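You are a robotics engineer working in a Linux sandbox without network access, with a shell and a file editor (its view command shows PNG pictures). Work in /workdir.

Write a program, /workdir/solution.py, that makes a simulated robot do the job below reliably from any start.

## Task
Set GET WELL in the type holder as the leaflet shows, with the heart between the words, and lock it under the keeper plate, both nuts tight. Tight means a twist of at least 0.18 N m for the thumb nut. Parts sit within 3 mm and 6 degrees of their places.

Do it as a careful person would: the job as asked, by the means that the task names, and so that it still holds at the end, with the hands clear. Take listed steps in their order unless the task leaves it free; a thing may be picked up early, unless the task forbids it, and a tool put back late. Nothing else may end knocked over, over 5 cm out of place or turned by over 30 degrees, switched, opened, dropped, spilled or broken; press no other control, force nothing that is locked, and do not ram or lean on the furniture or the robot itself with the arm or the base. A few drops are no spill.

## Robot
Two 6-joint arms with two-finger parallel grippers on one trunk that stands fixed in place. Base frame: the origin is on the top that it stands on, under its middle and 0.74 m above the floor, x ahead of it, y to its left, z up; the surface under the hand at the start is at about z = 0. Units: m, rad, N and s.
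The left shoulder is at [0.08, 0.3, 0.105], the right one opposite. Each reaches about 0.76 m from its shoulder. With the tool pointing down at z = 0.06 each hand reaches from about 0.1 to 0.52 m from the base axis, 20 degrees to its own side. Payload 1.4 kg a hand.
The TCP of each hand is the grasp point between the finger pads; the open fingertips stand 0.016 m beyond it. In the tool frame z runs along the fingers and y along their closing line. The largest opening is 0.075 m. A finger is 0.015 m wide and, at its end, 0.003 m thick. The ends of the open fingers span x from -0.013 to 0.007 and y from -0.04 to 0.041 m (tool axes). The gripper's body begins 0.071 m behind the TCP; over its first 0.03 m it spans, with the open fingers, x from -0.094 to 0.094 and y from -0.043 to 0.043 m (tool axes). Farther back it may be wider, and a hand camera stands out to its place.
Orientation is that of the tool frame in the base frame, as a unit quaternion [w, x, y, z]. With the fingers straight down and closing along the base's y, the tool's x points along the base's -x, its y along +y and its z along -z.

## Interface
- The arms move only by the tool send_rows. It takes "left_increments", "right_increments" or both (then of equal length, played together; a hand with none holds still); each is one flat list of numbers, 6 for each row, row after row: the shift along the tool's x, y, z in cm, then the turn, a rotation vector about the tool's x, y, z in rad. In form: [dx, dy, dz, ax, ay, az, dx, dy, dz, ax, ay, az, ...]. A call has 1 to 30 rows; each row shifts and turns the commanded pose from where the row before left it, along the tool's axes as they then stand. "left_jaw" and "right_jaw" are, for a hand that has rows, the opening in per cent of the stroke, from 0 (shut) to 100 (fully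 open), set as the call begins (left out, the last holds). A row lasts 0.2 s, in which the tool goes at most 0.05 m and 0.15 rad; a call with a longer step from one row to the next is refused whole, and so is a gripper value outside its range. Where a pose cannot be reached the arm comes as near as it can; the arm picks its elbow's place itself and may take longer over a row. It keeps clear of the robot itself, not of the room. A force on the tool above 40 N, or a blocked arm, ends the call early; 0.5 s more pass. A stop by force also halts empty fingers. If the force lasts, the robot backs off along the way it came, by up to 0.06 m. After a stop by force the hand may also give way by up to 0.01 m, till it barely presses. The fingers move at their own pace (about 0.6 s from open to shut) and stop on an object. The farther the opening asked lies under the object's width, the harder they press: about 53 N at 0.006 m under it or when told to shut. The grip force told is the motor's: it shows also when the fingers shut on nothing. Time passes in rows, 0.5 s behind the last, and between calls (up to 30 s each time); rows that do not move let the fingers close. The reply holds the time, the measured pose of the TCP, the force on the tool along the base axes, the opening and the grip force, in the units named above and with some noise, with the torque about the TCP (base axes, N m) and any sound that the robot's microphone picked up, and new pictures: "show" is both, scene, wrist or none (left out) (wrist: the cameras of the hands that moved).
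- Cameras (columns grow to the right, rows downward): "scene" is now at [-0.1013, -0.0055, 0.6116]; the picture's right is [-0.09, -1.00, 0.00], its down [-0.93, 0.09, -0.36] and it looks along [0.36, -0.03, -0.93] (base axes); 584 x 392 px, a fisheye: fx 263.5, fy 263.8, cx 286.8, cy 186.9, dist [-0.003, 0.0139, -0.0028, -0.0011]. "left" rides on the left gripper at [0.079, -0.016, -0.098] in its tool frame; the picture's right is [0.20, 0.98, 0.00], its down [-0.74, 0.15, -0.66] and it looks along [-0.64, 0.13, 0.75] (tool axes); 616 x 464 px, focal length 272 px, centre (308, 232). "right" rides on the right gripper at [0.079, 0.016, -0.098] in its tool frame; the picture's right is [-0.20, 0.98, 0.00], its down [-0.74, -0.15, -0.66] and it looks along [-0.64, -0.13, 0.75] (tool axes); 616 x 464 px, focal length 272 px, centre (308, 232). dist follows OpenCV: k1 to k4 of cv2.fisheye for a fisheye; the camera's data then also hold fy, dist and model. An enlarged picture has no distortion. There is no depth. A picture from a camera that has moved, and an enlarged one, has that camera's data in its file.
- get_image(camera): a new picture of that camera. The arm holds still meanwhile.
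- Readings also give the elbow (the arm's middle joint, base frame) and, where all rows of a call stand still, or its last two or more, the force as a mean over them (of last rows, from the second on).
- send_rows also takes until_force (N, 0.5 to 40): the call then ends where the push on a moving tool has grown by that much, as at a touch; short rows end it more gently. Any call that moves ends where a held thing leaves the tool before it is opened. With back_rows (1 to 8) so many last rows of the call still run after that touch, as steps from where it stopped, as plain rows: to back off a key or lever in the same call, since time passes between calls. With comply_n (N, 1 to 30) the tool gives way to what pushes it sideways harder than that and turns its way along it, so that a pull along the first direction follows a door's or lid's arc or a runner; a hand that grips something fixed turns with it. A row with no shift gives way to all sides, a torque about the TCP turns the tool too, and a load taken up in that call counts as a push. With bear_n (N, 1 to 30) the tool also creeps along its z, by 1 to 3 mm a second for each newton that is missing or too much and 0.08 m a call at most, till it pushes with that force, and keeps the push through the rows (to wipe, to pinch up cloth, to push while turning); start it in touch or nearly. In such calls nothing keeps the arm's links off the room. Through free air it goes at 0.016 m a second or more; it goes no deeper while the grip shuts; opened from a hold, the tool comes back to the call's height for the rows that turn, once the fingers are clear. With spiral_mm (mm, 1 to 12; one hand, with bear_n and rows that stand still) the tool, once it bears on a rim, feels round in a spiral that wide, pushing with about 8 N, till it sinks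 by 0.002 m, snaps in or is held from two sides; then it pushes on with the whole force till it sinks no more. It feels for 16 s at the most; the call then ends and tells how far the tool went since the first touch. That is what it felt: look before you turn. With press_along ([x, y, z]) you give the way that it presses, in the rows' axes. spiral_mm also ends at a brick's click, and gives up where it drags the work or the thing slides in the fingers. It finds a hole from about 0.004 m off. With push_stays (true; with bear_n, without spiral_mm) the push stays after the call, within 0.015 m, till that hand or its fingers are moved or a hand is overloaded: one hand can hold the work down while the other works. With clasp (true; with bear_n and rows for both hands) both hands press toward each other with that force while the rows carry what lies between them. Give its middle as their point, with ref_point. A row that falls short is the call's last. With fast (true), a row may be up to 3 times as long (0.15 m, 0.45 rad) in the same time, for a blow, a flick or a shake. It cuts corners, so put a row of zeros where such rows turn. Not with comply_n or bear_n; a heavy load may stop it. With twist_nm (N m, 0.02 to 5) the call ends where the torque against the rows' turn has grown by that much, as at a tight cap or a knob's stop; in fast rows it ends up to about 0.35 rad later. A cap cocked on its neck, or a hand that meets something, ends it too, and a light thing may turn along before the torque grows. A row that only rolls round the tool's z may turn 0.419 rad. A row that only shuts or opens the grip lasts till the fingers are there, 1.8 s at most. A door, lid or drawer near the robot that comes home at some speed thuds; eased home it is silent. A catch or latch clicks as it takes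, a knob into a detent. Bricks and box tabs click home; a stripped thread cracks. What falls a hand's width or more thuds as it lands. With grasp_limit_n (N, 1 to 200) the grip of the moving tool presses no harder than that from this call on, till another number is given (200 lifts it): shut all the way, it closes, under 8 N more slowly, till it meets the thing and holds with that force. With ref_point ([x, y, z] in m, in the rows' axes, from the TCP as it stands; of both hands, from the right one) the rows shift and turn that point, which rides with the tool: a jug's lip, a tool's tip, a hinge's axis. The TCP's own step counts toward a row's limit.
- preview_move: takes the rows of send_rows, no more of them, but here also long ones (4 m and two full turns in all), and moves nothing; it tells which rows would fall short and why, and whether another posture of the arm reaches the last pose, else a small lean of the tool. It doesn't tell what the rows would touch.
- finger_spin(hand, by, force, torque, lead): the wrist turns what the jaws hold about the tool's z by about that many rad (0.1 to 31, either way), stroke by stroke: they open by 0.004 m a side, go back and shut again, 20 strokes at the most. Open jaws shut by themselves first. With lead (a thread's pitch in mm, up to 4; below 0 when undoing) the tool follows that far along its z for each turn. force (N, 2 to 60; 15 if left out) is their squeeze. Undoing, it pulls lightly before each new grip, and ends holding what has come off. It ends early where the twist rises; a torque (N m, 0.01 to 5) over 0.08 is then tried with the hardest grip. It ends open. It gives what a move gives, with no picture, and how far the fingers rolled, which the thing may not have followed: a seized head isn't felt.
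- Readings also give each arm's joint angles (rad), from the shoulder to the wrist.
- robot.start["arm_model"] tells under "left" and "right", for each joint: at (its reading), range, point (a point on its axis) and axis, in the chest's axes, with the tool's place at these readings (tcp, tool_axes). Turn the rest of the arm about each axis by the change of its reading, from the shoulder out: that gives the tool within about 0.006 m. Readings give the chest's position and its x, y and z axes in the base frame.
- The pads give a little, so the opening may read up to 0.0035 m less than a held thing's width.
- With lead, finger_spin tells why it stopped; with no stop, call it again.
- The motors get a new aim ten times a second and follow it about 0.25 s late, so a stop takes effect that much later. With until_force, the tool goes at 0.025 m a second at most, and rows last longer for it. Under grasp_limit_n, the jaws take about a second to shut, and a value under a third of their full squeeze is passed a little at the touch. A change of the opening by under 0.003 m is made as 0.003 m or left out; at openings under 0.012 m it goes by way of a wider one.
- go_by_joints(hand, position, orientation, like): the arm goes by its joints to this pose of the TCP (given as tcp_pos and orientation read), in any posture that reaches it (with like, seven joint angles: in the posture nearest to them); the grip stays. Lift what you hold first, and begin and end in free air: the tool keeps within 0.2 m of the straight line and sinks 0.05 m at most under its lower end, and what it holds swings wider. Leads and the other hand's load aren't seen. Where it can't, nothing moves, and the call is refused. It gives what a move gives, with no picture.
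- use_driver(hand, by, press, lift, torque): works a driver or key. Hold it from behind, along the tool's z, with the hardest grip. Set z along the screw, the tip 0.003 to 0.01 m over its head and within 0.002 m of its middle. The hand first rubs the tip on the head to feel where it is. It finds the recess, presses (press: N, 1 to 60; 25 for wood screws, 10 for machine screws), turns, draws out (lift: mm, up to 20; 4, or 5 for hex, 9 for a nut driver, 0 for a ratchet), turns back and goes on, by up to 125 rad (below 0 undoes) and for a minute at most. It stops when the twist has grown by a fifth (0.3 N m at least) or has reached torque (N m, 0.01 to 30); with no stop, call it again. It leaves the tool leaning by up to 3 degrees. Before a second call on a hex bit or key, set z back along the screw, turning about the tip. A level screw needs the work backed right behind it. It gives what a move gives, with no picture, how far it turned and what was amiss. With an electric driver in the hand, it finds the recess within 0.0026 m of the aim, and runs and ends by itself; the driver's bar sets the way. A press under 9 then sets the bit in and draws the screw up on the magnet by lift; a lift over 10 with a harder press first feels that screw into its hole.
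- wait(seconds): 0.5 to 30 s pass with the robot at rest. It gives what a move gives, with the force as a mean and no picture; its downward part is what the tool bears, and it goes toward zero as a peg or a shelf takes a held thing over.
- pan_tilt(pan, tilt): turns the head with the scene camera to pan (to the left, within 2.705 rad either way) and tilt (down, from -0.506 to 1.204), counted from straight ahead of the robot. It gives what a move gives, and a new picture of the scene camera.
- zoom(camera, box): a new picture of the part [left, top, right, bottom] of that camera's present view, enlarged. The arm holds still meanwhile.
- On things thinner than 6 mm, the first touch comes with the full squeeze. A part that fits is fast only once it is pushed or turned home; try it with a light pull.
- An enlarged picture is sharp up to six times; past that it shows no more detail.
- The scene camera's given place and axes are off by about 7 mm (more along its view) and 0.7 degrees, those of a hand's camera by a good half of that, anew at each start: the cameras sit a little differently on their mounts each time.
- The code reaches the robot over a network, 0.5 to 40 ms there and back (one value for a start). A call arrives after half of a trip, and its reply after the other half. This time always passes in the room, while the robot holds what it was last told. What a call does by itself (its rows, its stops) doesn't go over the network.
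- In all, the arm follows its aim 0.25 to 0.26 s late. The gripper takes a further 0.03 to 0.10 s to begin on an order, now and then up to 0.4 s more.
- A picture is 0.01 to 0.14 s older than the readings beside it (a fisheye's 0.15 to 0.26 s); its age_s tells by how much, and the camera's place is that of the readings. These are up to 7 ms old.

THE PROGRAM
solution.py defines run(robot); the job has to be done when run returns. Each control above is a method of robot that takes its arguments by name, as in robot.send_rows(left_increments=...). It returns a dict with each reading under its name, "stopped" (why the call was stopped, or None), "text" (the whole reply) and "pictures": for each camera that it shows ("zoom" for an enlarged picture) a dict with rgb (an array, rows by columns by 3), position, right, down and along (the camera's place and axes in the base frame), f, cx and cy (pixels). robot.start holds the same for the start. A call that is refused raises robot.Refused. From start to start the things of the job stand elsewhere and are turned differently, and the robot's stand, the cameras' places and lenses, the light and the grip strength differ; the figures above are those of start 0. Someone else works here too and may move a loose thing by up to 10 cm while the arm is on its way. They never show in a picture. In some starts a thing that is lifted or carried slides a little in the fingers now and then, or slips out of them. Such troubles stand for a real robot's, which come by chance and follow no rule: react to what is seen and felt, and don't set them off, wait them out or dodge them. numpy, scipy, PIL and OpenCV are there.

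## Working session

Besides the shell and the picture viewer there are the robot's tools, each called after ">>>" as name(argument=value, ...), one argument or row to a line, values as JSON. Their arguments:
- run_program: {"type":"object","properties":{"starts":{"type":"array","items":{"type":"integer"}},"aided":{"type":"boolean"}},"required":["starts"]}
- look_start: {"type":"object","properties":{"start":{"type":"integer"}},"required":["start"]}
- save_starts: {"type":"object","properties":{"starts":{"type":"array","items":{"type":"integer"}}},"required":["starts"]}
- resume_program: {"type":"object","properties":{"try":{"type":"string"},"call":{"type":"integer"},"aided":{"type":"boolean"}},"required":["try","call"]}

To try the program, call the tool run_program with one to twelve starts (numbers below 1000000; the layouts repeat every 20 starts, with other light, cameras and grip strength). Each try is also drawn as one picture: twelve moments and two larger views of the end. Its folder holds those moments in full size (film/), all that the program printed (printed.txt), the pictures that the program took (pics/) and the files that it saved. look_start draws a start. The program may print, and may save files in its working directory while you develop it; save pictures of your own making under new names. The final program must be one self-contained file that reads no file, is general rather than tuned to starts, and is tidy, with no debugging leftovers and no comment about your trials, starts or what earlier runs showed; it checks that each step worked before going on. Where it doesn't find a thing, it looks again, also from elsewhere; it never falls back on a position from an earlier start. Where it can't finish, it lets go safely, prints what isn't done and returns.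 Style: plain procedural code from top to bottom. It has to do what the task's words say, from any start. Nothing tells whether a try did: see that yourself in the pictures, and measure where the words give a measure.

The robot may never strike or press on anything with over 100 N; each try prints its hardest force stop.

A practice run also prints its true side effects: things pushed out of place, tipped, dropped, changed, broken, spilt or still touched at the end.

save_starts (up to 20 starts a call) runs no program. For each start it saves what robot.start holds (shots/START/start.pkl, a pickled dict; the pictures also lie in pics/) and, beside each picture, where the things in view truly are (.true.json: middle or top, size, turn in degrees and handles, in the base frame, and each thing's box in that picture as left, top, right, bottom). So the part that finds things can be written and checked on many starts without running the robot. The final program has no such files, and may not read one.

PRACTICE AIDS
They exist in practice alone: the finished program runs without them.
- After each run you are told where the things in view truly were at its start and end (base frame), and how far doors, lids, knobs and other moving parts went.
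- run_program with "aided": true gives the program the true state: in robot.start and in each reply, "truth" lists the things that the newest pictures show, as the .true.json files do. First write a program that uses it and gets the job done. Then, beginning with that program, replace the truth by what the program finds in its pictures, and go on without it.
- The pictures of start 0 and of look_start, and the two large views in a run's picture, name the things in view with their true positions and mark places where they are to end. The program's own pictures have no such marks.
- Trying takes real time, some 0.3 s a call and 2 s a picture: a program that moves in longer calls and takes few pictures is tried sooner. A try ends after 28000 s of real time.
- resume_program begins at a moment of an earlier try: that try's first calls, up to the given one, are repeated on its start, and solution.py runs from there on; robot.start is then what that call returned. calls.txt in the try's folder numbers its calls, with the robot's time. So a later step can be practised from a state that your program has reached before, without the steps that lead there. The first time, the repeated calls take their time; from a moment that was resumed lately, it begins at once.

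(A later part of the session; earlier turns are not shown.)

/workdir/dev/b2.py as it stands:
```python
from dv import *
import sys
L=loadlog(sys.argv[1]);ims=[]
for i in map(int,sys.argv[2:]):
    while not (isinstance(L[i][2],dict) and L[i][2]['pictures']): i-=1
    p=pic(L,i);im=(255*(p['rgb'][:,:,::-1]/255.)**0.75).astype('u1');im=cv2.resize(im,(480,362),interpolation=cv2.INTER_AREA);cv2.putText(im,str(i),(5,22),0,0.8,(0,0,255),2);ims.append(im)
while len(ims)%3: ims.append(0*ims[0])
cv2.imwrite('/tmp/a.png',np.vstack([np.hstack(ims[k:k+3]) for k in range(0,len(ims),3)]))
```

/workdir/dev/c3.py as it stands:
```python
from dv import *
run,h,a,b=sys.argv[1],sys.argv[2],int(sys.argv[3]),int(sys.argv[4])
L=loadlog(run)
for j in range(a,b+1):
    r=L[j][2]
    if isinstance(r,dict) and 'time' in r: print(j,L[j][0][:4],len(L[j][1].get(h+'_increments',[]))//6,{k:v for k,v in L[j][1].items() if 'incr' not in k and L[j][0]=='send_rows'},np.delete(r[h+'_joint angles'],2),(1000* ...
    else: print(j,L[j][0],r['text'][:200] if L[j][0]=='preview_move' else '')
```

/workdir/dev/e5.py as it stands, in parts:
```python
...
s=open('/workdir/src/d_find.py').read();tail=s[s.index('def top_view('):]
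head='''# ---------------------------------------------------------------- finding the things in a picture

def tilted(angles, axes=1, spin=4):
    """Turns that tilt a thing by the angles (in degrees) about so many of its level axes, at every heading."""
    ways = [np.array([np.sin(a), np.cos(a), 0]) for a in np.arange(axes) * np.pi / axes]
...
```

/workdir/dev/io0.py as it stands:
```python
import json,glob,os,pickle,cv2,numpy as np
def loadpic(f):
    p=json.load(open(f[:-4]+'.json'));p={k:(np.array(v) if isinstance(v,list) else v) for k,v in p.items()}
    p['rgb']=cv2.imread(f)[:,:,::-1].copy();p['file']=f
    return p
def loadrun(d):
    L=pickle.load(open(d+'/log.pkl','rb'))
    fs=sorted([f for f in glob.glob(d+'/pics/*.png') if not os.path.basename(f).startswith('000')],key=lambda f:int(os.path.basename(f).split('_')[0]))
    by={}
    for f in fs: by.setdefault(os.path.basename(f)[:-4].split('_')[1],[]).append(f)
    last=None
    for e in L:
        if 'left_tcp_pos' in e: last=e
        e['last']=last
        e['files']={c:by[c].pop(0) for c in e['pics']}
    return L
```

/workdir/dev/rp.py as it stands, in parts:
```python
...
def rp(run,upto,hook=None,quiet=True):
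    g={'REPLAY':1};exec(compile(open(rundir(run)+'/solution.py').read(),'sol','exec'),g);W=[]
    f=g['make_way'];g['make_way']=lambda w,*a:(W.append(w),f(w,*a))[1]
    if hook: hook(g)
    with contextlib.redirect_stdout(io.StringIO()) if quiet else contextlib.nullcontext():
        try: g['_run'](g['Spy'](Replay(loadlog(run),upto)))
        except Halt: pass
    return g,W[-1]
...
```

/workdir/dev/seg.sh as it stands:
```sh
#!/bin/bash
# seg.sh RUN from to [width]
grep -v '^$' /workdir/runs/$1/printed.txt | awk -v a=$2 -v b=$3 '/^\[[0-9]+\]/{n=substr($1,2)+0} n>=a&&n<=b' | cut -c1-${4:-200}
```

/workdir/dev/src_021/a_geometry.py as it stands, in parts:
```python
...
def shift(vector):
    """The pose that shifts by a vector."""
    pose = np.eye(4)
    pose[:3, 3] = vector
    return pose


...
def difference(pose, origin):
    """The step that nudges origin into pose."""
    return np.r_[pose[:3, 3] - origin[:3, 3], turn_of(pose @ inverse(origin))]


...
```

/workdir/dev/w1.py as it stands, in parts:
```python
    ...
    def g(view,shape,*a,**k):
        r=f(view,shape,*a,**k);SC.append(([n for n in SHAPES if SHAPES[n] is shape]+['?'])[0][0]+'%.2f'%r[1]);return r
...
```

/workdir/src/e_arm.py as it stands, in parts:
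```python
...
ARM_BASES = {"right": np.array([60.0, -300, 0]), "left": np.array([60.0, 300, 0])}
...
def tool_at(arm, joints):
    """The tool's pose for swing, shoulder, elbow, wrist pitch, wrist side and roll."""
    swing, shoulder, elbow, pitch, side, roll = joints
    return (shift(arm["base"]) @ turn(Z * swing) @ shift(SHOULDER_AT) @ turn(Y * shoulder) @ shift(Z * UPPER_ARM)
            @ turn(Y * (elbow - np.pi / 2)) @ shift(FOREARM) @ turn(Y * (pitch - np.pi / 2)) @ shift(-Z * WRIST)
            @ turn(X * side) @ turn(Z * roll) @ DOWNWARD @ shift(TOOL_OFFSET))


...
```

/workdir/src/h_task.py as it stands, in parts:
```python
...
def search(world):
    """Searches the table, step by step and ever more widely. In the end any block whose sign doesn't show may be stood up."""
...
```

```bash
cd /workdir/dev; python c3.py 021_start45 right 592 692 | grep -v -E 'zoom|get_image' | cut -c1-230; python b2.py 021_start45 598 599 647 648 732 733
```

```text
592 send 4 {'grasp_limit_n': 13, 'right_jaw': 0.0} [ 0.77   0.079  1.995  1.033  1.508 -1.826] [ 300.2 -111.6   60.4] 0.027 14.3 [1.7, 0.2, -0.4] [-0.05, 0.08, -0.01]  
593 send 17 {'twist_nm': 0.22} [0.599 0.286 1.754 1.073 1.513 0.056] [ 303.5 -119.3   59.8] 0.0268 13.6 [1.5, -0.5, 0.0] [-0.01, -0.07, 0.01]  
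594 send 16 {'twist_nm': 0.22} [0.48  0.075 2.005 1.019 1.524 1.672] [ 299.5 -117.1   63.1] 0.0268 12.2 [0.4, -0.6, 0.6] [0.05, -0.1, 0.01]  
595 send 4 {'right_jaw': 56.0} [0.48  0.075 2.007 1.021 1.52  1.682] [ 299.5 -116.6   63.3] 0.0416 0.0 [-0.1, 0.8, -0.4] [-0.01, -0.02, 0.0]  
596 send 17 {} [ 0.639  0.279  1.747  1.077  1.504 -0.206] [ 303.7 -116.4   62.9] 0.0416 0.1 [0.8, 1.3, -0.4] [-0.02, 0.03, 0.02]  
597 send 16 {} [ 0.768  0.077  1.986  1.038  1.503 -1.82 ] [ 301.3 -111.    63.1] 0.0416 0.0 [0.9, 1.1, -0.2] [-0.01, 0.01, -0.04]  
600 send 3 {} [ 0.77   0.079  2.     1.025  1.504 -1.827] [ 300.7 -110.5   59.8] 0.0416 0.0 [0.1, -0.6, 0.8] [-0.02, 0.05, -0.04]  
601 send 4 {'grasp_limit_n': 13, 'right_jaw': 0.0} [ 0.77   0.08   2.     1.028  1.506 -1.826] [ 300.  -111.3   58.6] 0.0272 13.8 [-0.1, -1.5, 1.1] [0.0, 0.03, -0.03]  
602 send 17 {'twist_nm': 0.22} [0.595 0.279 1.758 1.011 1.527 0.091] [ 316.9 -112.8   59.5] 0.0162 2.4 [3.4, 0.9, -0.2] [0.03, 0.0, 0.01]  
603 send 16 {'twist_nm': 0.22} [0.569 0.274 1.763 0.993 1.534 0.264] [ 321.4 -112.    59.7] 0.0 20.9 [0.2, 0.4, -0.2] [0.01, -0.04, -0.01] stopped in row 2 (right hand): the held thing left the tool; the comma 
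604 send 4 {'right_jaw': 13.333333333333334} [0.569 0.274 1.763 0.993 1.534 0.262] [ 321.7 -112.1   59.7] 0.01 0.1 [-0.2, -0.4, 0.1] [-0.02, -0.01, -0.02]  
605 send 5 {} [0.569 0.241 1.618 1.178 1.536 0.262] [ 318.3 -114.2  106.6] 0.01 0.1 [-0.6, -0.8, -0.7] [0.0, -0.03, -0.02]  
606 go_b 0 {} [0.569 0.241 1.62  1.176 1.536 0.262] [ 318.2 -114.2  106.1] 0.01 0.1 [-1.0, 0.0, 0.4] [0.0, 0.01, -0.01]  
607 send 26 {'right_jaw': 56.0} [ 0.757  0.047  1.841  1.208  1.515 -1.822] [ 305.  -114.5  107.3] 0.042 0.0 [1.3, 0.7, 0.8] [-0.06, 0.01, -0.04]  
610 send 6 {} [ 0.773  0.075  1.997  1.033  1.513 -1.819] [ 300.  -112.1   61. ] 0.042 0.1 [0.8, -0.2, 0.5] [-0.04, 0.01, 0.02]  
611 send 3 {} [ 0.773  0.08   1.998  1.031  1.51  -1.82 ] [ 299.5 -111.4   59.5] 0.042 0.0 [0.4, -0.3, 0.1] [-0.03, 0.02, -0.04]  
612 send 4 {'grasp_limit_n': 13, 'right_jaw': 0.0} [ 0.775  0.08   1.998  1.03   1.511 -1.82 ] [ 299.6 -110.7   59.3] 0.0272 13.5 [0.6, -1.3, 2.4] [0.05, -0.04, -0.02]  
613 send 17 {'twist_nm': 0.22} [ 0.634  0.29   1.745  1.014  1.501 -0.173] [ 315.6 -107.3   58.6] 0.012 0.8 [1.6, 0.3, -1.7] [0.0, -0.01, 0.04] stopped in row 16 (right hand): the held thing left the tool; the comm 
614 send 4 {'right_jaw': 29.333333333333332} [ 0.634  0.29   1.744  1.018  1.504 -0.164] [ 315.2 -107.6   59. ] 0.022 0.0 [0.0, -0.3, -0.3] [-0.01, 0.01, 0.03]  
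615 send 5 {} [ 0.634  0.258  1.604  1.189  1.504 -0.166] [ 313.8 -108.8  103.6] 0.022 0.0 [-0.2, -0.7, -1.7] [-0.04, -0.01, -0.03]  
616 go_b 0 {} [ 0.634  0.258  1.606  1.187  1.506 -0.164] [ 313.8 -108.8  103.2] 0.022 0.0 [-0.5, 0.1, 1.4] [-0.03, 0.01, 0.02]  
617 send 21 {'right_jaw': 56.0} [ 0.77   0.068  1.831  1.211  1.515 -1.815] [ 304.1 -109.8  104.6] 0.042 0.1 [1.8, 0.8, 0.5] [0.03, -0.01, -0.02]  
620 send 6 {} [ 0.777  0.091  1.984  1.04   1.517 -1.82 ] [ 300.9 -110.5   60.1] 0.042 0.0 [0.1, 1.1, 1.0] [-0.01, 0.01, 0.0]  
621 send 4 {'grasp_limit_n': 13, 'right_jaw': 0.0} [ 0.777  0.094  1.986  1.044  1.518 -1.826] [ 300.5 -111.3   58.8] 0.0272 13.4 [0.0, 0.0, 3.2] [0.07, -0.04, -0.06]  
622 send 17 {'twist_nm': 0.22} [0.602 0.283 1.752 0.997 1.55  0.093] [ 321.3 -111.2   58.9] 0.0 0.1 [-0.1, -0.4, 0.5] [0.01, 0.01, -0.01] stopped in row 17 (right hand): the held thing left the tool; the comm 
623 send 4 {'right_jaw': 13.333333333333334} [0.602 0.283 1.752 0.997 1.55  0.093] [ 321.6 -111.3   58.9] 0.01 0.0 [-0.4, -0.3, -0.3] [0.0, -0.02, -0.03]  
624 send 5 {} [0.604 0.248 1.618 1.173 1.552 0.091] [ 317.3 -113.1  103.9] 0.01 0.0 [0.4, -0.1, -1.3] [-0.01, -0.04, 0.03]  
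625 go_b 0 {} [0.604 0.248 1.618 1.171 1.552 0.091] [ 317.4 -113.4  103.5] 0.01 0.0 [0.0, 0.0, -0.6] [-0.01, 0.01, -0.03]  
626 send 24 {'right_jaw': 56.0} [ 0.773  0.065  1.836  1.21   1.527 -1.819] [ 304.2 -110.9  104.5] 0.042 0.0 [1.4, 2.0, 0.6] [0.0, -0.04, -0.03]  
629 send 6 {} [ 0.777  0.087  1.99   1.038  1.52  -1.824] [ 301.2 -111.2   60.3] 0.042 0.1 [0.1, 1.1, -0.1] [-0.02, 0.0, -0.01]  
630 send 4 {'grasp_limit_n': 13, 'right_jaw': 0.0} [ 0.777  0.091  1.991  1.037  1.518 -1.824] [ 300.4 -111.2   58.6] 0.0272 14.1 [0.8, -1.5, 2.4] [0.07, -0.06, 0.03]  
631 send 17 {'twist_nm': 0.22} [0.604 0.291 1.747 1.042 1.527 0.051] [ 311.6 -115.1   58.9] 0.0254 4.2 [4.1, 0.5, 1.8] [0.01, 0.02, 0.0]  
632 send 16 {'twist_nm': 0.22} [0.504 0.232 1.82  1.007 1.578 0.756] [ 320.4 -123.3   59.2] 0.0 0.1 [0.7, -0.1, -0.7] [-0.01, 0.02, -0.01] stopped in row 7 (right hand): the held thing left the tool; the comma 
633 send 4 {'right_jaw': 13.333333333333334} [0.503 0.232 1.82  1.007 1.578 0.756] [ 320.9 -123.6   59.1] 0.01 0.1 [0.2, -0.3, -0.8] [0.03, -0.02, -0.03]  
634 send 5 {} [0.508 0.197 1.684 1.18  1.58  0.759] [ 317.4 -123.4  104.3] 0.01 0.0 [0.5, -0.1, -0.2] [0.02, -0.03, 0.01]  
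635 go_b 0 {} [0.508 0.197 1.684 1.178 1.58  0.757] [ 317.5 -123.9  103.9] 0.01 0.1 [0.3, -0.5, 0.6] [-0.03, -0.01, 0.0]  
636 send 16 {'right_jaw': 56.0} [ 0.653  0.129  1.765  1.199  1.553 -0.642] [ 297.9 -147.2  103.5] 0.042 0.1 [0.6, 0.7, 0.3] [0.03, -0.03, 0.0]  
637 send 15 {'right_jaw': 56.0} [ 0.771  0.065  1.833  1.215  1.524 -1.819] [ 304.  -111.4  105.3] 0.042 0.0 [1.2, 0.4, 0.0] [0.03, -0.03, -0.01]  
640 send 6 {} [ 0.78   0.096  1.976  1.047  1.52  -1.817] [ 300.7 -110.1   60.7] 0.042 0.0 [0.4, -0.7, 0.9] [-0.01, -0.01, -0.03]  
641 send 4 {'grasp_limit_n': 13, 'right_jaw': 0.0} [ 0.782  0.096  1.983  1.047  1.52  -1.82 ] [ 299.4 -110.7   59.1] 0.0272 13.5 [0.0, -0.2, 2.8] [0.03, -0.02, -0.06]  
642 send 17 {'twist_nm': 0.22} [ 0.616  0.291  1.737  1.019  1.518 -0.033] [ 317.7 -108.4   60.4] 0.004 0.1 [2.5, 1.9, 1.0] [0.02, 0.06, 0.03] stopped in row 17 (right hand): the held thing left the tool; the comm 
643 send 4 {'right_jaw': 18.666666666666668} [ 0.616  0.291  1.737  1.014  1.517 -0.017] [ 318.4 -107.2   60.6] 0.014 0.0 [0.3, 0.2, 0.8] [0.0, 0.02, -0.02]  
644 send 5 {} [ 0.614  0.255  1.602  1.185  1.517 -0.024] [ 316.3 -110.1  105.7] 0.014 0.1 [-0.4, 0.1, -1.6] [0.04, -0.02, -0.02]  
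645 go_b 0 {} [ 0.614  0.257  1.602  1.183  1.517 -0.024] [ 316.  -109.8  105.2] 0.014 0.0 [0.1, -0.2, -0.2] [0.03, 0.03, 0.01]  
646 send 23 {'right_jaw': 56.0} [ 0.768  0.065  1.838  1.208  1.52  -1.826] [ 304.4 -111.   103.3] 0.042 0.0 [1.5, 0.3, 0.6] [0.01, 0.03, 0.0]  
649 send 5 {} [ 0.782  0.084  1.99   1.038  1.52  -1.822] [ 299.7 -110.4   60.9] 0.042 0.0 [0.1, 0.4, 0.1] [-0.02, 0.0, 0.0]  
650 send 3 {} [ 0.782  0.084  1.991  1.033  1.52  -1.822] [ 300.4 -109.9   60.4] 0.042 0.0 [0.5, -0.3, 1.2] [0.0, 0.01, -0.02]  
651 send 4 {'grasp_limit_n': 13, 'right_jaw': 0.0} [ 0.782  0.084  1.998  1.031  1.524 -1.822] [ 299.4 -111.    58.9] 0.0272 12.9 [0.1, 0.0, 2.5] [0.0, 0.03, -0.01]  
652 send 17 {'twist_nm': 0.22} [0.604 0.286 1.751 0.998 1.559 0.099] [ 321.4 -111.9   58.1] 0.0 0.0 [-0.9, -0.3, -0.3] [-0.01, 0.0, 0.01] stopped in row 17 (right hand): the held thing left the tool; the comm 
653 send 4 {'right_jaw': 13.333333333333334} [0.604 0.286 1.751 0.998 1.559 0.098] [ 321.9 -111.9   58.1] 0.01 0.0 [-0.1, -0.1, 0.2] [0.0, 0.02, 0.02]  
654 send 5 {} [0.607 0.255 1.609 1.175 1.559 0.101] [ 318.6 -112.2  103.4] 0.01 0.1 [0.4, -0.9, -1.4] [0.02, -0.02, 0.01]  
655 go_b 0 {} [0.607 0.257 1.611 1.175 1.559 0.099] [ 318.6 -112.7  102.9] 0.01 0.0 [-0.6, -1.1, 0.1] [0.01, 0.0, -0.01]  
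656 send 24 {'right_jaw': 56.0} [ 0.775  0.079  1.831  1.208  1.527 -1.808] [ 305.  -110.   101.7] 0.042 0.0 [0.6, 1.4, 0.1] [-0.03, -0.01, -0.02]  
659 send 5 {} [ 0.78   0.084  1.997  1.031  1.525 -1.813] [ 300.3 -111.8   59.2] 0.042 0.0 [0.2, -1.0, 0.9] [-0.01, -0.02, 0.01]  
660 send 3 {} [ 0.78   0.087  1.995  1.03   1.513 -1.82 ] [ 299.5 -109.7   58.5] 0.042 0.0 [-1.0, -1.3, 0.3] [-0.04, 0.0, -0.03]  
661 send 4 {'grasp_limit_n': 13, 'right_jaw': 0.0} [ 0.78   0.087  1.995  1.033  1.51  -1.826] [ 298.4 -109.8   58.1] 0.027 13.3 [-0.5, -1.4, 0.5] [0.05, -0.11, -0.02]  
662 send 17 {'twist_nm': 0.22} [ 0.62   0.29   1.747  1.007  1.531 -0.005] [ 317.8 -108.2   58.4] 0.0 24.9 [1.2, -0.5, 0.0] [0.01, 0.04, 0.01] stopped in row 17 (right hand): the held thing left the tool; the comm 
663 send 4 {'right_jaw': 13.333333333333334} [0.621 0.29  1.747 0.998 1.531 0.003] [ 318.6 -106.4   58.4] 0.01 0.0 [0.8, 0.5, -0.8] [-0.02, -0.04, -0.06]  
664 send 5 {} [0.62  0.255 1.611 1.176 1.531 0.002] [ 315.2 -109.2  103.2] 0.01 0.1 [-0.4, 0.8, -1.5] [0.04, 0.0, -0.04]  
665 go_b 0 {} [0.621 0.257 1.611 1.176 1.529 0.003] [ 314.7 -109.2  102.7] 0.01 0.0 [0.4, -0.8, -0.6] [-0.04, 0.01, -0.03]  
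666 send 23 {'right_jaw': 56.0} [ 0.773  0.059  1.836  1.208  1.52  -1.82 ] [ 303.6 -109.8  105.9] 0.042 0.1 [0.8, 0.3, 0.0] [0.03, -0.01, 0.0]  
669 send 6 {} [ 0.777  0.089  1.984  1.035  1.52  -1.822] [ 302.3 -110.    60.9] 0.042 0.1 [0.9, -0.4, 0.6] [-0.06, -0.02, -0.03]  
670 send 3 {} [ 0.777  0.093  1.988  1.037  1.515 -1.82 ] [ 300.4 -110.1   58.6] 0.042 0.1 [0.1, 0.1, 0.0] [-0.01, -0.02, 0.04]  
671 send 4 {'grasp_limit_n': 13, 'right_jaw': 0.0} [ 0.778  0.094  1.988  1.042  1.517 -1.819] [ 299.3 -111.3   58.3] 0.0272 12.9 [-0.7, -0.4, 2.7] [0.08, -0.07, 0.03]  
672 send 17 {'twist_nm': 0.22} [0.611 0.29  1.754 1.07  1.531 0.049] [ 303.7 -118.6   58.9] 0.027 13.7 [1.3, -0.1, 0.7] [0.04, 0.02, 0.29]  
673 send 16 {'twist_nm': 0.22} [0.489 0.094 1.986 1.038 1.541 1.655] [ 299.6 -117.7   62. ] 0.0272 14.0 [0.8, -0.9, 1.2] [0.03, -0.04, 0.15]  
674 send 4 {'right_jaw': 56.0} [0.489 0.094 1.986 1.037 1.541 1.682] [ 300.9 -116.8   62.1] 0.0422 0.2 [1.0, 0.8, -0.4] [-0.05, 0.03, 0.04]  
675 send 17 {} [ 0.66   0.286  1.747  1.082  1.518 -0.202] [ 300.1 -113.9   61.3] 0.0422 0.1 [0.5, -0.1, 0.3] [-0.01, 0.01, -0.02]  
676 send 16 {} [ 0.777  0.086  1.986  1.044  1.515 -1.82 ] [ 299.9 -111.1   60.9] 0.0422 0.1 [0.4, 0.2, 1.0] [-0.02, 0.02, -0.06]  
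679 send 3 {} [ 0.773  0.084  1.995  1.035  1.515 -1.824] [ 300.4 -112.    59.5] 0.0422 0.0 [0.8, 0.7, 0.1] [-0.05, 0.02, -0.01]  
680 send 4 {'grasp_limit_n': 13, 'right_jaw': 0.0} [ 0.771  0.08   2.     1.03   1.515 -1.826] [ 300.4 -112.3   59.2] 0.027 12.8 [1.5, 0.6, -0.6] [-0.07, 0.0, 0.01]  
681 send 17 {'twist_nm': 0.22} [0.607 0.284 1.761 1.063 1.527 0.058] [ 303.8 -118.4   58.5] 0.0268 12.4 [-0.7, 0.2, -0.4] [-0.03, -0.05, -0.06] stopped in row 17 (right hand): the torque grew by the amount asked; t 
682 send 4 {'right_jaw': 56.0} [0.609 0.284 1.761 1.061 1.525 0.049] [ 304.  -118.4   58.5] 0.0418 0.0 [0.7, 0.7, 0.0] [-0.04, 0.02, -0.02]  
683 go_b 0 {} [0.609 0.284 1.761 1.061 1.525 0.049] [ 303.9 -118.3   58.5] 0.0418 0.1 [-0.5, 0.1, -1.3] [0.03, -0.03, 0.02]  
684 send 20 {} [ 0.773  0.086  1.984  1.038  1.515 -1.819] [ 301.7 -111.1   61.1] 0.0418 0.0 [0.2, 1.1, 0.8] [0.02, 0.03, 0.01]  
687 send 3 {} [ 0.771  0.086  1.99   1.037  1.515 -1.82 ] [ 300.9 -111.7   60. ] 0.0418 0.1 [1.3, 1.5, 0.7] [0.01, 0.0, -0.02]  
688 send 4 {'grasp_limit_n': 200, 'right_jaw': 0.0} [ 0.771  0.082  1.993  1.035  1.515 -1.822] [ 300.5 -112.5   60. ] 0.0264 54.2 [1.2, 1.3, 1.5] [-0.05, -0.01, 0.04]  
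689 send 3 {} [ 0.771  0.084  1.993  1.033  1.515 -1.813] [ 300.6 -112.5   59.6] 0.0264 53.7 [-0.6, -0.8, 0.1] [-0.21, 0.08, 0.35]  
690 send 3 {} [ 0.771  0.089  1.99   1.033  1.513 -1.78 ] [ 300.9 -112.5   59.4] 0.0264 54.4 [-1.3, -0.7, 0.9] [-0.18, 0.08, 0.36]  
691 send 3 {} [ 0.778  0.094  1.983  1.031  1.511 -1.742] [ 299.8 -110.8   59.5] 0.0264 54.3 [-1.1, -3.1, 0.4] [0.08, -0.03, 0.4]  
692 send 4 {'right_jaw': 56.0} [ 0.778  0.094  1.981  1.021  1.51  -1.702] [ 300.6 -109.9   59.7] 0.0416 0.1 [0.1, -1.1, 0.4] [-0.03, 0.0, 0.02]  
```

View /tmp/a.png

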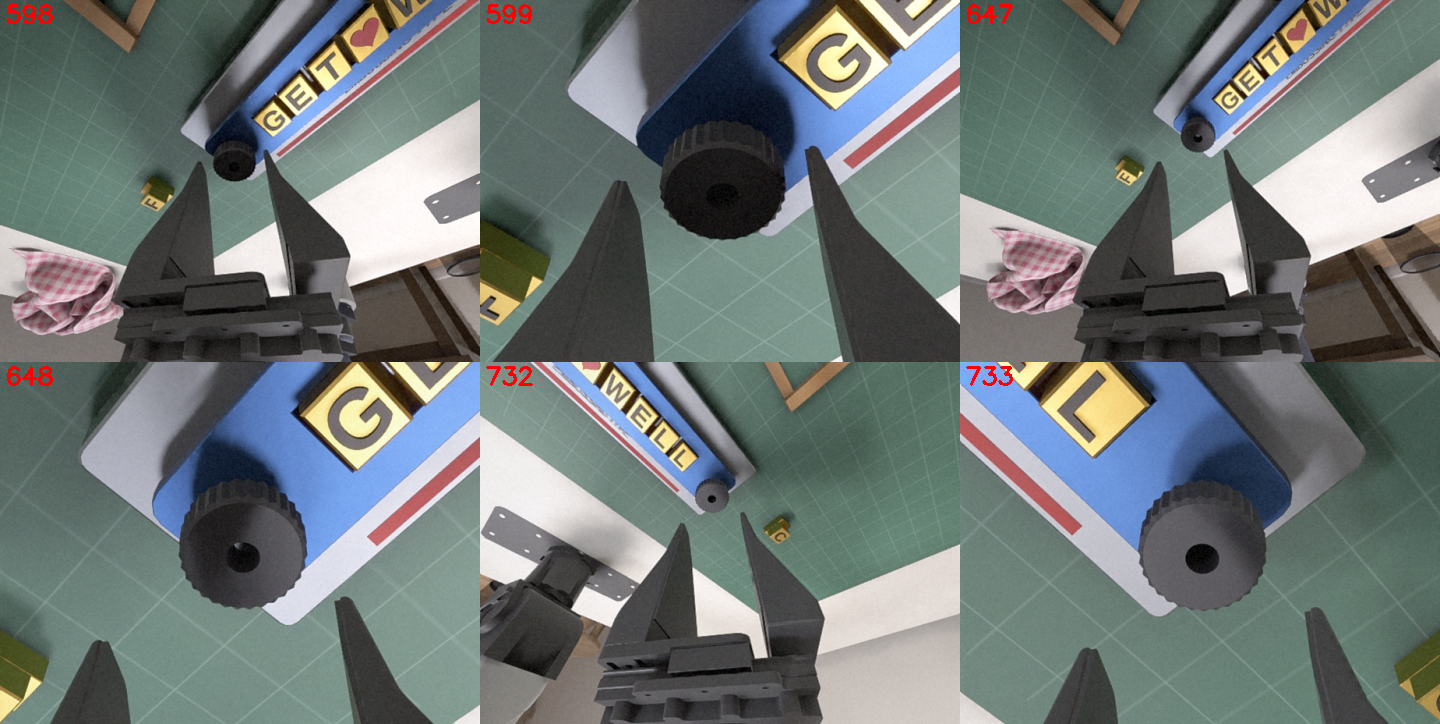

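```bash
cd /workdir/dev; cat > c4.py <<'E'
"""find the call numbers of mishaps"""
import sys,re,glob
for d in sorted(glob.glob('/workdir/runs/'+sys.argv[1]+'_*')):
    ls=[l for l in open(d+'/printed.txt').read().split('\n') if l]
    for k,l in enumerate(ls):
        if l.startswith('Trying') and re.search(sys.argv[2],l):
            p=[x for x in ls[:k] if x[0]=='['][-1];n=[x for x in ls[k:] if x[0]=='['][:1]
            print(d[-11:],p[:110],'=>',n[0][:6] if n else '',l[7:70])
E
python c4.py 021 'in the way|missed|no longer|go home|out of reach|blocked|seemed'
```

```text
021_start28 [93]  found True block:G (215.6 211.3 5.6 yaw 112.4 tilt 0.4) s 0.82 m 2.22 0.89 => [99] f the G in pocket 1 again, as something is in the way of the righ
021_start28 [112]    move_to off 5 4.4/1.5 elbow 0.89 => [115]  the G in pocket 1 again, as the block is no longer under the ha
021_start28 [254]   sight [ 1.5  0.2 -3.6] max 1.6 held off [ 1.7  0.1 -0.8] [-0.2 -1.1 -0.2] (319.6 -183.3 23.3 yaw -97.6 => [255]  the E in pocket 2 again, as the block does not go home.
021_start28 [807]    move_to off 5 3.6/1.5 elbow 0.88 => [810]  the left nut again, as the nut is no longer under the hand.
021_start30 [743]  sits True nut:None [-0.2 -0.2 -0.5  0.3 -0.8  0. ] ?0.41 ?0.30 n0.75 => [747]  the left nut again, as something is in the way of the right han
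021_start40 [320]  spot (276.2 -370.0 9.0 yaw 60.2 tilt 28.7) => [324]  the heart in pocket 4 again, as something lies on the spot that
021_start40 [325]  spot (324.2 -402.0 9.0 yaw 60.2 tilt 28.7) => [328]  the heart in pocket 4 again, as something lies on the spot that
021_start40 [329]  spot (276.2 -418.0 9.0 yaw 60.2 tilt 28.7) => [332]  the heart in pocket 4 again, as something lies on the spot that
021_start40 [333]  spot (244.2 -338.0 9.0 yaw 60.2 tilt 28.7) => [336]  the heart in pocket 4 again, as something lies on the spot that
021_start40 [337]  spot (308.2 -466.0 9.0 yaw 60.2 tilt 28.7) => [340]  the heart in pocket 4 again, as something lies on the spot that
021_start40 [487]  spot (436.2 -465.9 8.9 yaw 59.7 tilt 27.9) => [491]  the W in pocket 5 again, as something lies on the spot that see
021_start40 [1003]  sits True nut:None [ 0.1 -0.2 -0.5  0.9 -0.4 -0. ] ?0.79 ?0.76 n0.81 => [1007] the left nut again, as something is in the way of the right han
021_start41 [407]  found True block:E (423.1 30.6 5.9 yaw 168.9 tilt 0.4) s 0.80 m 2.21 0.94 => [411]  the E in pocket 6 again, as something is in the way of the righ
021_start41 [629]    move_to off 5 2.9/1.0 elbow 0.90 => [635]  the left nut again, as something is in the way of the right han
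021_start41 [639]  found True nut:None (415.5 128.0 5.7 yaw -150.0 tilt 0.1) s 0.78 m 1.68 0.00 => [644]  the left nut again, as something is in the way of the right han
021_start41 [648]  found True nut:None (415.2 128.0 5.9 yaw -90.0 tilt 0.1) s 0.79 m 1.70 0.00 => [655]  the left nut again, as something is in the way of the right han
021_start41 [662]  found True nut:None (415.2 128.0 5.9 yaw -90.0 tilt 0.1) s 0.84 m 1.72 0.00 => [672]  the left nut again, as the nut is no longer under the hand.
021_start43 [245]    move_to off 5 6.7/1.0 elbow 1.10 => [249]  the T in pocket 3 again, as the fingers have missed their hold.
021_start44 [425]  found True block:L (142.3 -394.6 -0.2 yaw -173.9 tilt 0.2) s 0.85 m 2.26 0.96 => [429]  the L in pocket 8 again, as the right arm stopped: out of reach
021_start44 [430] grip block:L (142.3 -394.6 -0.2 yaw -173.9 tilt 0.2) right w 18 set lean 0 play 7.0 calls 1 => [433]  the L in pocket 8 again, as the right arm stopped: stopped in r
021_start45 [20] calibrated left [  0.    -3.81  -1.46 -88.45 -20.92   0.03] [ 74.98 -12.62 -97.19] grid (17.1 -32.3 0.0 y => [24] f the G in pocket 1 again, as the left arm stopped: out of reach.
021_start45 [184]  found True block:T (294.0 34.2 6.0 yaw 149.9 tilt 0.1) s 0.88 m 2.29 0.96 => [193]  the T in pocket 3 again, as the block is no longer under the ha
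021_start47 [200]  found True block:T (256.3 179.8 6.0 yaw -80.2 tilt 0.2) s 0.84 m 2.25 0.92 => [208]  the T in pocket 3 again, as the block is no longer under the ha
```

```bash
cd /workdir/dev; cat > c5.py <<'E'
"""replay; log every follow: joints before, goal, aim, after, lag"""
from rp import *
run=sys.argv[1];F=[]
def hook(g):
    fo=g['follow'];mt=g['move_to'];ctx=[None]
    def f(arm,poses,share=1.0,learn=True,**o):
        b=g['joints_now'](arm);a0=g['joints_for'](arm,arm['command']);lag=arm['lag'].copy();goal=g['joints_for'](arm,poses[-1])-arm['errors'];n=len(g['LOG'])
        fo(arm,poses,share,learn,**o)
        F.append(dict(run=run,i=n,arm=arm['name'],before=b,aim0=a0,goal=goal,aim=g['joints_for'](arm,arm['command']),after=g['joints_now'](arm),lag=lag,n=len(poses),share=share,learn=learn,ctx=ctx[0],load=arm['load'] is not None,gap=g['gap_now'](arm),errors=arm['errors'].copy(),force=arm['reading'][arm['name']+'_force']))
    def m(arm,target,within=1.0,*a,**k):
        ctx[0]=(len(g['LOG']),target,within)
        try: mt(arm,target,within,*a,**k)
        finally: ctx[0]=None
    g['follow']=f;g['move_to']=m
rp(run,10**6,hook)
pickle.dump(F,open('/workdir/dev/fo_%s.pkl'%run,'wb'));print(run,len(F))
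E
for p in "021_start41 021_start28" "021_start40 021_start30" "021_start45 021_start47"; do set -- $p; (python c5.py $1 & python c5.py $2; wait); done
```

```text
021_start41 494
021_start28 565
021_start40 582
021_start30 506
021_start47 385
021_start45 384
```

```bash
cd /workdir/dev; cat > c6.py <<'E'
from dv import *
np.set_printoptions(precision=0,suppress=True,linewidth=220,formatter={'float':lambda x:'%4.0f'%x})
F=pickle.load(open('fo_%s.pkl'%sys.argv[1],'rb'))
for f in F:
    if int(sys.argv[2])<=f['i']<=int(sys.argv[3]):
        arm={'base':ARM_BASES[f['arm']]}
        e='' if not f['ctx'] else ' '.join('%.1f'%x for x in difference(tool_at(arm,f['after']+f['errors'])@shift(Z*16),f['ctx'][1]@shift(Z*16))[:3])
        print(f['i'],f['n'],'want',(f['goal']-f['before'])*1e3,'got',(f['after']-f['before'])*1e3,'aim-after',(f['aim']-f['after'])*1e3,'lo',f['lag'][0][:5]*1e3,'hi',f['lag'][1][:5]*1e3,e)
E
python c6.py 021_start41 405 411; echo; python c6.py 021_start41 620 672; echo;python c6.py 021_start30 738 747; python c6.py 021_start40 1000 1007
```

```text
408 1 want [  12    0   18  -48   -6  -29] got [   8   -2   18  -44   -4  -31] aim-after [   7  -26   15  -17   -8   -4] lo [  -3  -28   -8  -16   -8] hi [   4   16   17    7    6] 0.3 -1.6 1.1
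409 1 want [   3    2    0   -4    0    3] got [   1    1   31  -24    0    3] aim-after [   8   17  -17    3   -9    9] lo [  -3  -28   -8  -17   -8] hi [   6   16   15    7    6] -1.3 -2.5 -7.4
411 3 want [  -8   -5 -167  174    2    8] got [  -7    2 -145  167    2   11] aim-after [  -4   11  -30   13    5    6] lo [  -3  -28   -8   -5   -8] hi [   8   17   15    7    6] 

620 2 want [   3   55  -21  -20    8  -15] got [   2   47  -11  -27    4  -15] aim-after [   9   28  -26  -11   10  -11] lo [  -0  -14  -18  -20  -11] hi [  10   23   12    6    8] 0.6 -0.9 1.2
621 2 want [   3   48  -26  -18    3   -2] got [   4   33   -0  -31   -3   -6] aim-after [   8   36  -45    0   13   -6] lo [  -0  -14  -23  -15  -11] hi [   9   26   12    6    9] -0.8 -1.9 0.3
622 1 want [   0    3   -2   -6    3    2] got [  -0    9  -25    3    7    2] aim-after [   8   26  -19  -15    9    2] lo [  -0  -14  -41   -6  -11] hi [   8   32    8    6   13] 1.4 2.3 3.4
623 1 want [  -0    4    3    7   -1    1] got [  -0    0   11   -1    2    2] aim-after [   8   32   -0   14    8    1] lo [  -0  -14  -28  -15  -11] hi [   8   29    8    6   11] -0.3 0.6 -0.3
625 1 want [   4   44  -30   -9   -6   -3] got [   1   39  -16  -17   -8   -6] aim-after [  10   32  -39   -4   -7   -5] lo [  -0  -14  -28  -15  -11] hi [   8   32    3   14   11] 0.4 -2.0 -1.8
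626 1 want [   2   -2   -2   -2    2    2] got [   1   -1  -11   -1    5    2] aim-after [  11  -15  -26   -9    8    2] lo [  -0  -14  -35   -8   -9] hi [  10   32    3   14   11] 1.3 1.2 2.4
627 1 want [   1    3    2    4   -2    1] got [   1   -4   23   -7   -4    1] aim-after [  11   39  -19   25   -6    1] lo [  -0  -15  -30   -9   -9] hi [  11   32    3   14    9] -0.8 -2.1 -2.6
628 1 want [   1   -2   -4   -4    1   -1] got [  -0   -1   -2   -6    1   -1] aim-after [  11  -15  -32   -7   -7    2] lo [  -0  -14  -30   -9   -7] hi [  11   38  -10   25    9] 0.6 -0.5 -0.8
629 1 want [   1   -1   -2    2    0    0] got [   1    1   -4   14   -1    1] aim-after [  12  -17  -29   14   -7    2] lo [  -0  -15  -31   -8   -7] hi [  11   38  -10   25    9] -1.3 -2.2 -1.3
631 1 want [   0    5  -18    4   -0    1] got [   0    2    0   -0    1   -0] aim-after [  12   35  -46   20   -7    3] lo [  -0  -15  -30   -8   -7] hi [  12   38  -10   18    9] -2.3 -2.1 -4.1
632 1 want [  -0   -4   -5   -6   -1    2] got [  -0    0  -27    1   -2    1] aim-after [  12  -19  -23  -16   -6    4] lo [  -0  -15  -46   -8   -7] hi [  12   36  -10   20    9] 2.1 2.5 4.5
633 1 want [  -0    5    4    7    1    1] got [   1   20   -1   21   -1    0] aim-after [  10   20   -5    6   -5    5] lo [  -0  -18  -32  -15   -7] hi [  12   35  -10   20    9] -2.5 -2.4 -7.2
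635 3 want [  -3  -39 -100  139    1    3] got [  -7  -47  -95  134    3    4] aim-after [   4  -10  -37   17    7    2] lo [  -0  -18  -32  -15   -7] hi [  12   26   -5   12    9] 
637 10 want [  59  -49   95  -27 -265 -517] got [  56  -35   74  -19 -256 -515] aim-after [  14  -27   13  -21  -14   -8] lo [  -0  -18  -32  -15   -7] hi [  12   26   -5   12    9] 
640 1 want [  -3   13   16  -42    0   -3] got [  -3    9    4  -40   -1    1] aim-after [   1   25   15  -18  -13  -11] lo [  -0  -23  -32  -19  -11] hi [  13   26    6   12    9] 1.9 1.6 6.2
641 1 want [   0    8    5    4    1   -5] got [  -1   16    2   10    5   -2] aim-after [   2   18   15    5    6  -13] lo [   1  -23  -32  -18  -11] hi [  13   25   11   12    9] -0.8 -1.1 -3.4
642 1 want [   1   -5   -2   -2   -3   -3] got [   1    2  -44    2   -3   -5] aim-after [   1  -31   10  -23  -11  -10] lo [   1  -23  -32  -18  -11] hi [  13   21   13    8    7] 4.7 6.5 9.5
644 3 want [   7   -4 -165  170   -3   -6] got [  12    6 -153  163   -7  -13] aim-after [   8   10  -19   15   -7   -4] lo [   1  -31   -7  -23  -11] hi [  13   21   13    8    7] 
646 17 want [-128   92  -46   65  502 1090] got [-121   72  -13   50  492 1085] aim-after [  -4   35  -22   20   15    8] lo [   1  -31   -7  -23  -11] hi [  13   21   13    8    7] 
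649 1 want [   3   44  -35  -14    9  -10] got [   6   30   -9  -24   10   -8] aim-after [   9   35  -31   -8    8  -11] lo [  -2  -27   -7  -21  -11] hi [  13   26   13   14   12] -2.6 -0.5 0.0
650 1 want [  -2    2   -1   -8   -3   -4] got [  -5   -2    6  -11   -2   -1] aim-after [   1   32  -29  -10  -12  -13] lo [  -2  -24  -22  -14  -11] hi [  11   28   13   14   10] 1.0 -1.4 -0.1
651 2 want [  12   42  -24  -16   -3  -10] got [   8   31   -4  -19   -0   -8] aim-after [  14   37  -45   -6  -12  -13] lo [  -0  -22  -29  -11  -11] hi [  11   30   13   14   10] -0.3 -3.2 0.3
652 1 want [   4    2   -1  -10   -1   -2] got [   5    3   -8  -19   -4   -5] aim-after [  12   32  -31    1   -9  -10] lo [  -0  -20  -37   -8  -12] hi [  13   32   12   14   10] 2.2 2.6 2.2
653 1 want [  -0    1    2   12    0    2] got [   1   25   -9   38    0    6] aim-after [  11    8   23  -13   -9    3] lo [  -0  -20  -33   -3  -10] hi [  12   32   12   14   10] -4.4 -4.2 -10.7
655 3 want [ -12   89 -352  266    4   12] got [ -10   43 -248  210    7   12] aim-after [  -3   64 -134   58    6    4] lo [  -0  -20  -30   -7  -10] hi [  12   18   19    1   10] 
657 3 want [ -58 -319  665 -491  123    5] got [ -57 -303  703 -469  117    4] aim-after [  -1  -32  -24  -28   13    4] lo [  -0  -20  -30   -7  -10] hi [  12   18   19    1   10] -11.7 -11.1 -22.1
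658 1 want [  -1  -25  -22  -34    4   -1] got [  -1  -30  -30  -34    5    6] aim-after [  -0  -23  -22  -20   11   -2] lo [  -0  -27  -30  -19  -10] hi [  12   18   -7    1   12] 1.2 0.9 5.3
659 1 want [   0    8    3    1   -1   -7] got [   1    2   -1  -11   -2   -9] aim-after [  -2   23   -3   -8   -9  -10] lo [  -0  -25  -25  -20  -10] hi [  12   18   -7    1   11] 2.6 3.1 5.4
660 1 want [  -1    6    4   12    0    1] got [  -1    9    0    8    1    4] aim-after [  -1   17    1    6  -10    2] lo [  -0  -25  -25  -20  -10] hi [  12   21   -3    1   11] 1.4 1.2 -0.2
663 1 want [  14   26    3  -29   -8  -15] got [  12   15    0  -25   -4   -7] aim-after [  13   26    1  -22  -11  -17] lo [  -0  -25  -25  -20  -10] hi [  12   19    1    4   11] 0.8 -0.1 6.8
664 1 want [   2   11    4   -6   -3   -8] got [   0    4    7  -12   -0  -10] aim-after [  14   31   -2  -14  -13  -12] lo [  -0  -25  -25  -21  -10] hi [  13   23    1    4   11] 1.2 0.7 3.7
665 1 want [   2    5    2    2   -3    1] got [   1    8   -3    4   -2    3] aim-after [  14   25    5    3  -15  -15] lo [  -0  -25  -25  -17  -13] hi [  14   28   -0    4   11] 0.5 0.6 0.2
666 2 want [  14   36  -12  -26   -8  -14] got [  16   28   -1  -29   -4  -12] aim-after [  11   29  -33  -12  -15  -13] lo [  -0  -25  -25  -17  -14] hi [  14   26    5    3   11] -2.4 0.0 1.1
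667 1 want [  -2    3   -1   -6   -5   -3] got [  -3    2   -7   -3  -11   -6] aim-after [   1   29  -27  -18   -8  -10] lo [  -0  -25  -33  -14  -15] hi [  12   28    5    3   11] 2.0 -0.8 2.2
668 1 want [   2    4    1    0    5    3] got [   4    3    7  -11    4    2] aim-after [  10   29   -1   -6   13    4] lo [   0  -24  -30  -16  -11] hi [  12   28    5    3   11] 0.2 1.6 -0.8
669 1 want [  -2   -2   -1    7    1    0] got [  -4   -3    3    1    3    1] aim-after [   3  -23   -4    9   10    3] lo [   0  -24  -30  -16  -11] hi [  11   28    1    3   12] 1.1 -0.3 -0.1
672 3 want [ -17  -45  -86  138    8   17] got [ -13  -55  -77  128    7   17] aim-after [  -2  -13  -39   19   12    4] lo [   2  -23  -30  -16  -11] hi [  11   28    1    9   11] 

740 38 want [ 338   16  -19   17  -21 3491] got [ 335   15  -16   16  -21 3484] aim-after [  -4   15  -15    1   -5   14] lo [ -14  -15  -15  -17   -7] hi [  -6   16   19    2    9] 
744 3 want [   0   26  147 -177   10    6] got [   2    6  127 -115    3    4] aim-after [  -6   33   36  -77   15   12] lo [ -14  -15  -15  -17   -5] hi [  -4   15   19    1    9] -2.8 -7.8 10.0
745 1 want [  -3   24   15  -55    8    4] got [  -4   -1    3   -4    1   -2] aim-after [ -13   51   41  -94   21   17] lo [ -14  -15  -15  -43   -5] hi [  -4   26   29   -8   13] -2.0 -8.3 9.4
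747 3 want [   1  -20 -161  181    0   -1] got [   1  -13 -160  156   14    4] aim-after [ -13  -15  -15    2   12   14] lo [ -13   -8  -14  -58   -5] hi [  -4   44   35  -22   21] 
1001 23 want [ 161 -201  290   -8   10 2048] got [ 144 -196  280   -2   14 2058] aim-after [  10  -23   14    4    6   12] lo [ -25  -22  -21   -3   -2] hi [  -4   16    7   11   12] 
1004 3 want [  19    2  172 -183    5   -8] got [   9   -1  138 -121   -2   -7] aim-after [   7   15   42  -63   14   -6] lo [ -21  -22  -21   -3   -2] hi [   0   16   11   11    8] 0.4 -7.5 9.4
1005 1 want [   8   18   12  -39   11    2] got [   1    0    1   -2   -0    1] aim-after [   8   33   39  -68   26   18] lo [ -19  -22  -20  -31   -2] hi [   2   16   29    4   14] 0.1 -7.1 8.9
1007 3 want [   0  -13 -162  175    0   -0] got [   7  -14 -155  154   21    8] aim-after [   3  -19  -22   14   10   13] lo [ -16  -21  -15  -42   -2] hi [   5   32   34   -7   26] 
```

```bash
cd /workdir/dev; python c3.py 021_start30 right 733 752 | cut -c1-200; ./seg.sh 021_start30 715 760 170; python c3.py 021_start40 right 998 1012 | cut -c1-200; python b2.py 021_start30 738 742 743 750 751 756
```

```text
733 zoom 
734 send 4 {} [ 1.141  0.087  1.976  1.063  1.604 -1.299] [219.5 -65.7  66.2] 0.0267 53.3 [0.2, 0.7, 2.6] [-0.09, 0.21, 0.0]  
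735 send 29 {'twist_nm': 0.22} [ 0.808 -0.003  2.075  1.038  1.583  1.731] [221.8 -70.9  63.2] 0.0267 52.5 [-0.5, 0.4, 1.0] [0.03, -0.15, 0.05]  
736 send 4 {'right_jaw': 50.666666666666664} [ 0.806 -0.003  2.077  1.038  1.583  1.74 ] [222.3 -71.   63.2] 0.0377 0.0 [1.3, 0.6, 1.4] [-0.02, 0.03, 0.02]  
737 send 6 {} [ 0.801 -0.038  1.927  1.218  1.585  1.738] [223.2 -72.3 108.8] 0.0377 0.0 [0.5, 0.2, -0.7] [0.02, 0.04, -0.01]  
738 get_image 
739 zoom 
740 send 20 {'right_jaw': 56.0} [ 0.977 -0.037  1.922  1.227  1.595 -0.068] [ 191.9 -117.2  108.8] 0.0418 0.1 [-0.7, -1.8, -0.3] [0.03, 0.01, 0.0]  
741 send 20 {'right_jaw': 56.0} [ 1.134 -0.024  1.911  1.232  1.604 -1.745] [221.4 -68.7 111.1] 0.0418 0.0 [-0.3, -1.0, -0.8] [-0.01, 0.05, -0.02]  
742 get_image 
743 zoom 
744 send 5 {} [ 1.138 -0.017  2.039  1.117  1.6   -1.749] [217.4 -74.7  77.6] 0.0415 0.1 [-1.8, -2.5, 11.7] [0.21, -0.03, -0.01]  
745 send 3 {} [ 1.133 -0.019  2.042  1.114  1.6   -1.749] [218.2 -75.3  77. ] 0.0413 0.1 [-3.8, -2.7, 16.1] [0.29, -0.03, 0.02]  
746 send 4 {'right_jaw': 68.4} [ 1.134 -0.021  2.04   1.129  1.607 -1.747] [217.7 -78.5  78.6] 0.0517 0.0 [-0.7, -0.8, 0.2] [0.0, 0.02, -0.01]  
747 send 5 {} [ 1.133 -0.035  1.88   1.286  1.592 -1.752] [218.  -72.1 121.3] 0.0517 0.1 [-0.4, 0.6, -1.3] [0.03, -0.01, 0.01]  
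748 send 5 {'right_jaw': 56.0} [ 1.129 -0.003  1.929  1.201  1.593 -1.761] [222.8 -65.1 101.2] 0.0418 0.0 [0.4, 0.4, 0.8] [0.01, 0.02, 0.0]  
749 get_image 
750 zoom 
751 send 5 {} [ 1.131  0.009  2.063  1.045  1.593 -1.756] [221.8 -66.8  65.2] 0.0418 0.1 [-1.2, 0.0, 2.3] [-0.02, -0.02, 0.02]  
752 send 3 {} [ 1.131  0.002  2.063  1.044  1.595 -1.744] [222.2 -66.7  66.9] 0.0418 0.1 [0.2, -0.3, -0.6] [0.02, 0.01, 0.04]  
[718]  picked 9 gap 26.7 held off [0.4 0.1 0.8] [-0.2  0.  -0. ] True n0.71 n0.71 n0.71
[721]   sight [  4.7  -1.8 -31.6] max 5.2 held off [0.3 0.1 0.9] [-0.2 -0.2  0. ] (231.4 -173.9 24.0 yaw -81.2 tilt 0.4) ?0.68 ?0.67 n0.76 F [0.7, 0.8, 0.1]
[724]   sight [  0.5   0.1 -31.8] max 0.8 held off [0.5 0.2 0.6] [-0.2  0.  -0. ] (232.0 -173.4 24.2 yaw -81.1 tilt 0.6) ?0.33 ?0.37 n0.78 F [0.3, 0.8, -0.2]
[727]   sight [-2.2 -1.2 -8.7] max 2.5 held off [0.5 0.2 0.6] [-0.2  0.1 -0. ] (231.6 -174.2 24.1 yaw -81.1 tilt 0.4) ?0.68 ?0.70 n0.77 F [0.5, 0.0, 1.5]
[730]   sight [-2.1 -0.3 -4.9] max 2.2 held off [0.3 0.1 0.9] [-0.3 -0.2  0. ] (231.6 -174.2 23.9 yaw -81.1 tilt 0.3) ?0.67 ?0.72 n0.76 F [0.6, 0.1, 5.8]
[733]   sight [ 1.   0.1 -0.6] max 1.1 held off [0.1 0.1 0.9] [-0.3  1.1 -0. ] (231.5 -174.2 24.1 yaw -81.2 tilt 0.3) ?0.66 ?0.71 n0.76 F [-0.1, 0.1, 1.0]
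[735]   turn False h 5.0 T [0.03, -0.15, 0.05] gf 52.5 roll -1.73
[739]  sits True nut:None [ 0.1  0.2  0.2 -0.6 -0.1  0. ] ?0.77 ?0.67 n0.72
[743]  sits True nut:None [-0.2 -0.2 -0.5  0.3 -0.8  0. ] ?0.41 ?0.30 n0.75
Trying the left nut again, as something is in the way of the right hand.
[747] freed None
[750]  sits True nut:None [-0.2 -0.2 -0.   0.4 -0.6  0. ] ?0.50 ?0.37 n0.79
[755]   turn False h 4.4 T [0.02, -0.1, 0.03] gf 13.4 roll -1.73
[760]  sits True nut:None [ 0.1 -0.1 -0.1  0.9 -0.1 -0. ] ?0.58 ?0.44 n0.78
998 send 4 {'right_jaw': 14.266666666666667} [0.792 0.559 1.365 1.14  1.574 0.356] [322.3 -13.6  57.7] 0.0106 0.0 [0.1, -1.0, -0.4] [0.03, -0.02, -0.02]  
999 send 5 {} [0.789 0.546 1.208 1.316 1.574 0.354] [320.8 -16.3 102.5] 0.0106 0.1 [0.0, 0.5, -1.0] [0.0, 0.04, 0.01]  
1000 go_b 0 {} [0.789 0.546 1.208 1.314 1.574 0.354] [321.  -16.4 102. ] 0.0106 0.1 [-0.6, -0.4, 0.0] [-0.01, 0.03, 0.0]  
1001 send 25 {'right_jaw': 56.0} [ 0.934  0.349  1.491  1.311  1.562 -1.702] [311.7 -30.7 105.2] 0.0416 0.1 [0.9, 1.1, 0.3] [-0.02, -0.01, -0.04]  
1002 get_image 
1003 zoom 
1004 send 5 {} [ 0.942  0.347  1.628  1.189  1.564 -1.695] [304.9 -34.9  70.8] 0.0413 0.0 [-0.1, -2.0, 6.9] [0.13, 0.02, 0.04]  
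1005 send 3 {} [ 0.944  0.349  1.63   1.187  1.564 -1.696] [304.6 -34.5  70.3] 0.0413 0.1 [-1.1, -1.1, 9.9] [0.14, -0.01, -0.02]  
1006 send 4 {'right_jaw': 68.4} [ 0.942  0.346  1.628  1.196  1.569 -1.695] [305.1 -36.7  71.6] 0.0515 0.0 [-0.3, 0.1, 0.4] [0.0, 0.01, 0.02]  
1007 send 6 {} [ 0.948  0.333  1.473  1.349  1.548 -1.702] [302.7 -29.7 114.4] 0.0515 0.0 [-0.1, 0.0, -1.3] [-0.01, -0.03, 0.0]  
1008 send 5 {'right_jaw': 56.0} [ 0.951  0.356  1.518  1.271  1.555 -1.698] [307.3 -24.2  95.3] 0.0426 0.1 [0.1, 0.0, 1.4] [-0.01, 0.01, 0.06]  
1009 get_image 
1010 zoom 
1011 send 5 {} [ 0.953  0.354  1.67   1.112  1.555 -1.693] [305.  -26.5  58.1] 0.0426 0.0 [0.5, 0.9, -0.2] [0.04, 0.05, 0.03]  
1012 send 3 {} [ 0.953  0.353  1.67   1.11   1.559 -1.691] [305.5 -26.6  59. ] 0.0426 0.1 [0.3, -0.4, -1.1] [-0.01, 0.03, 0.01]  
```

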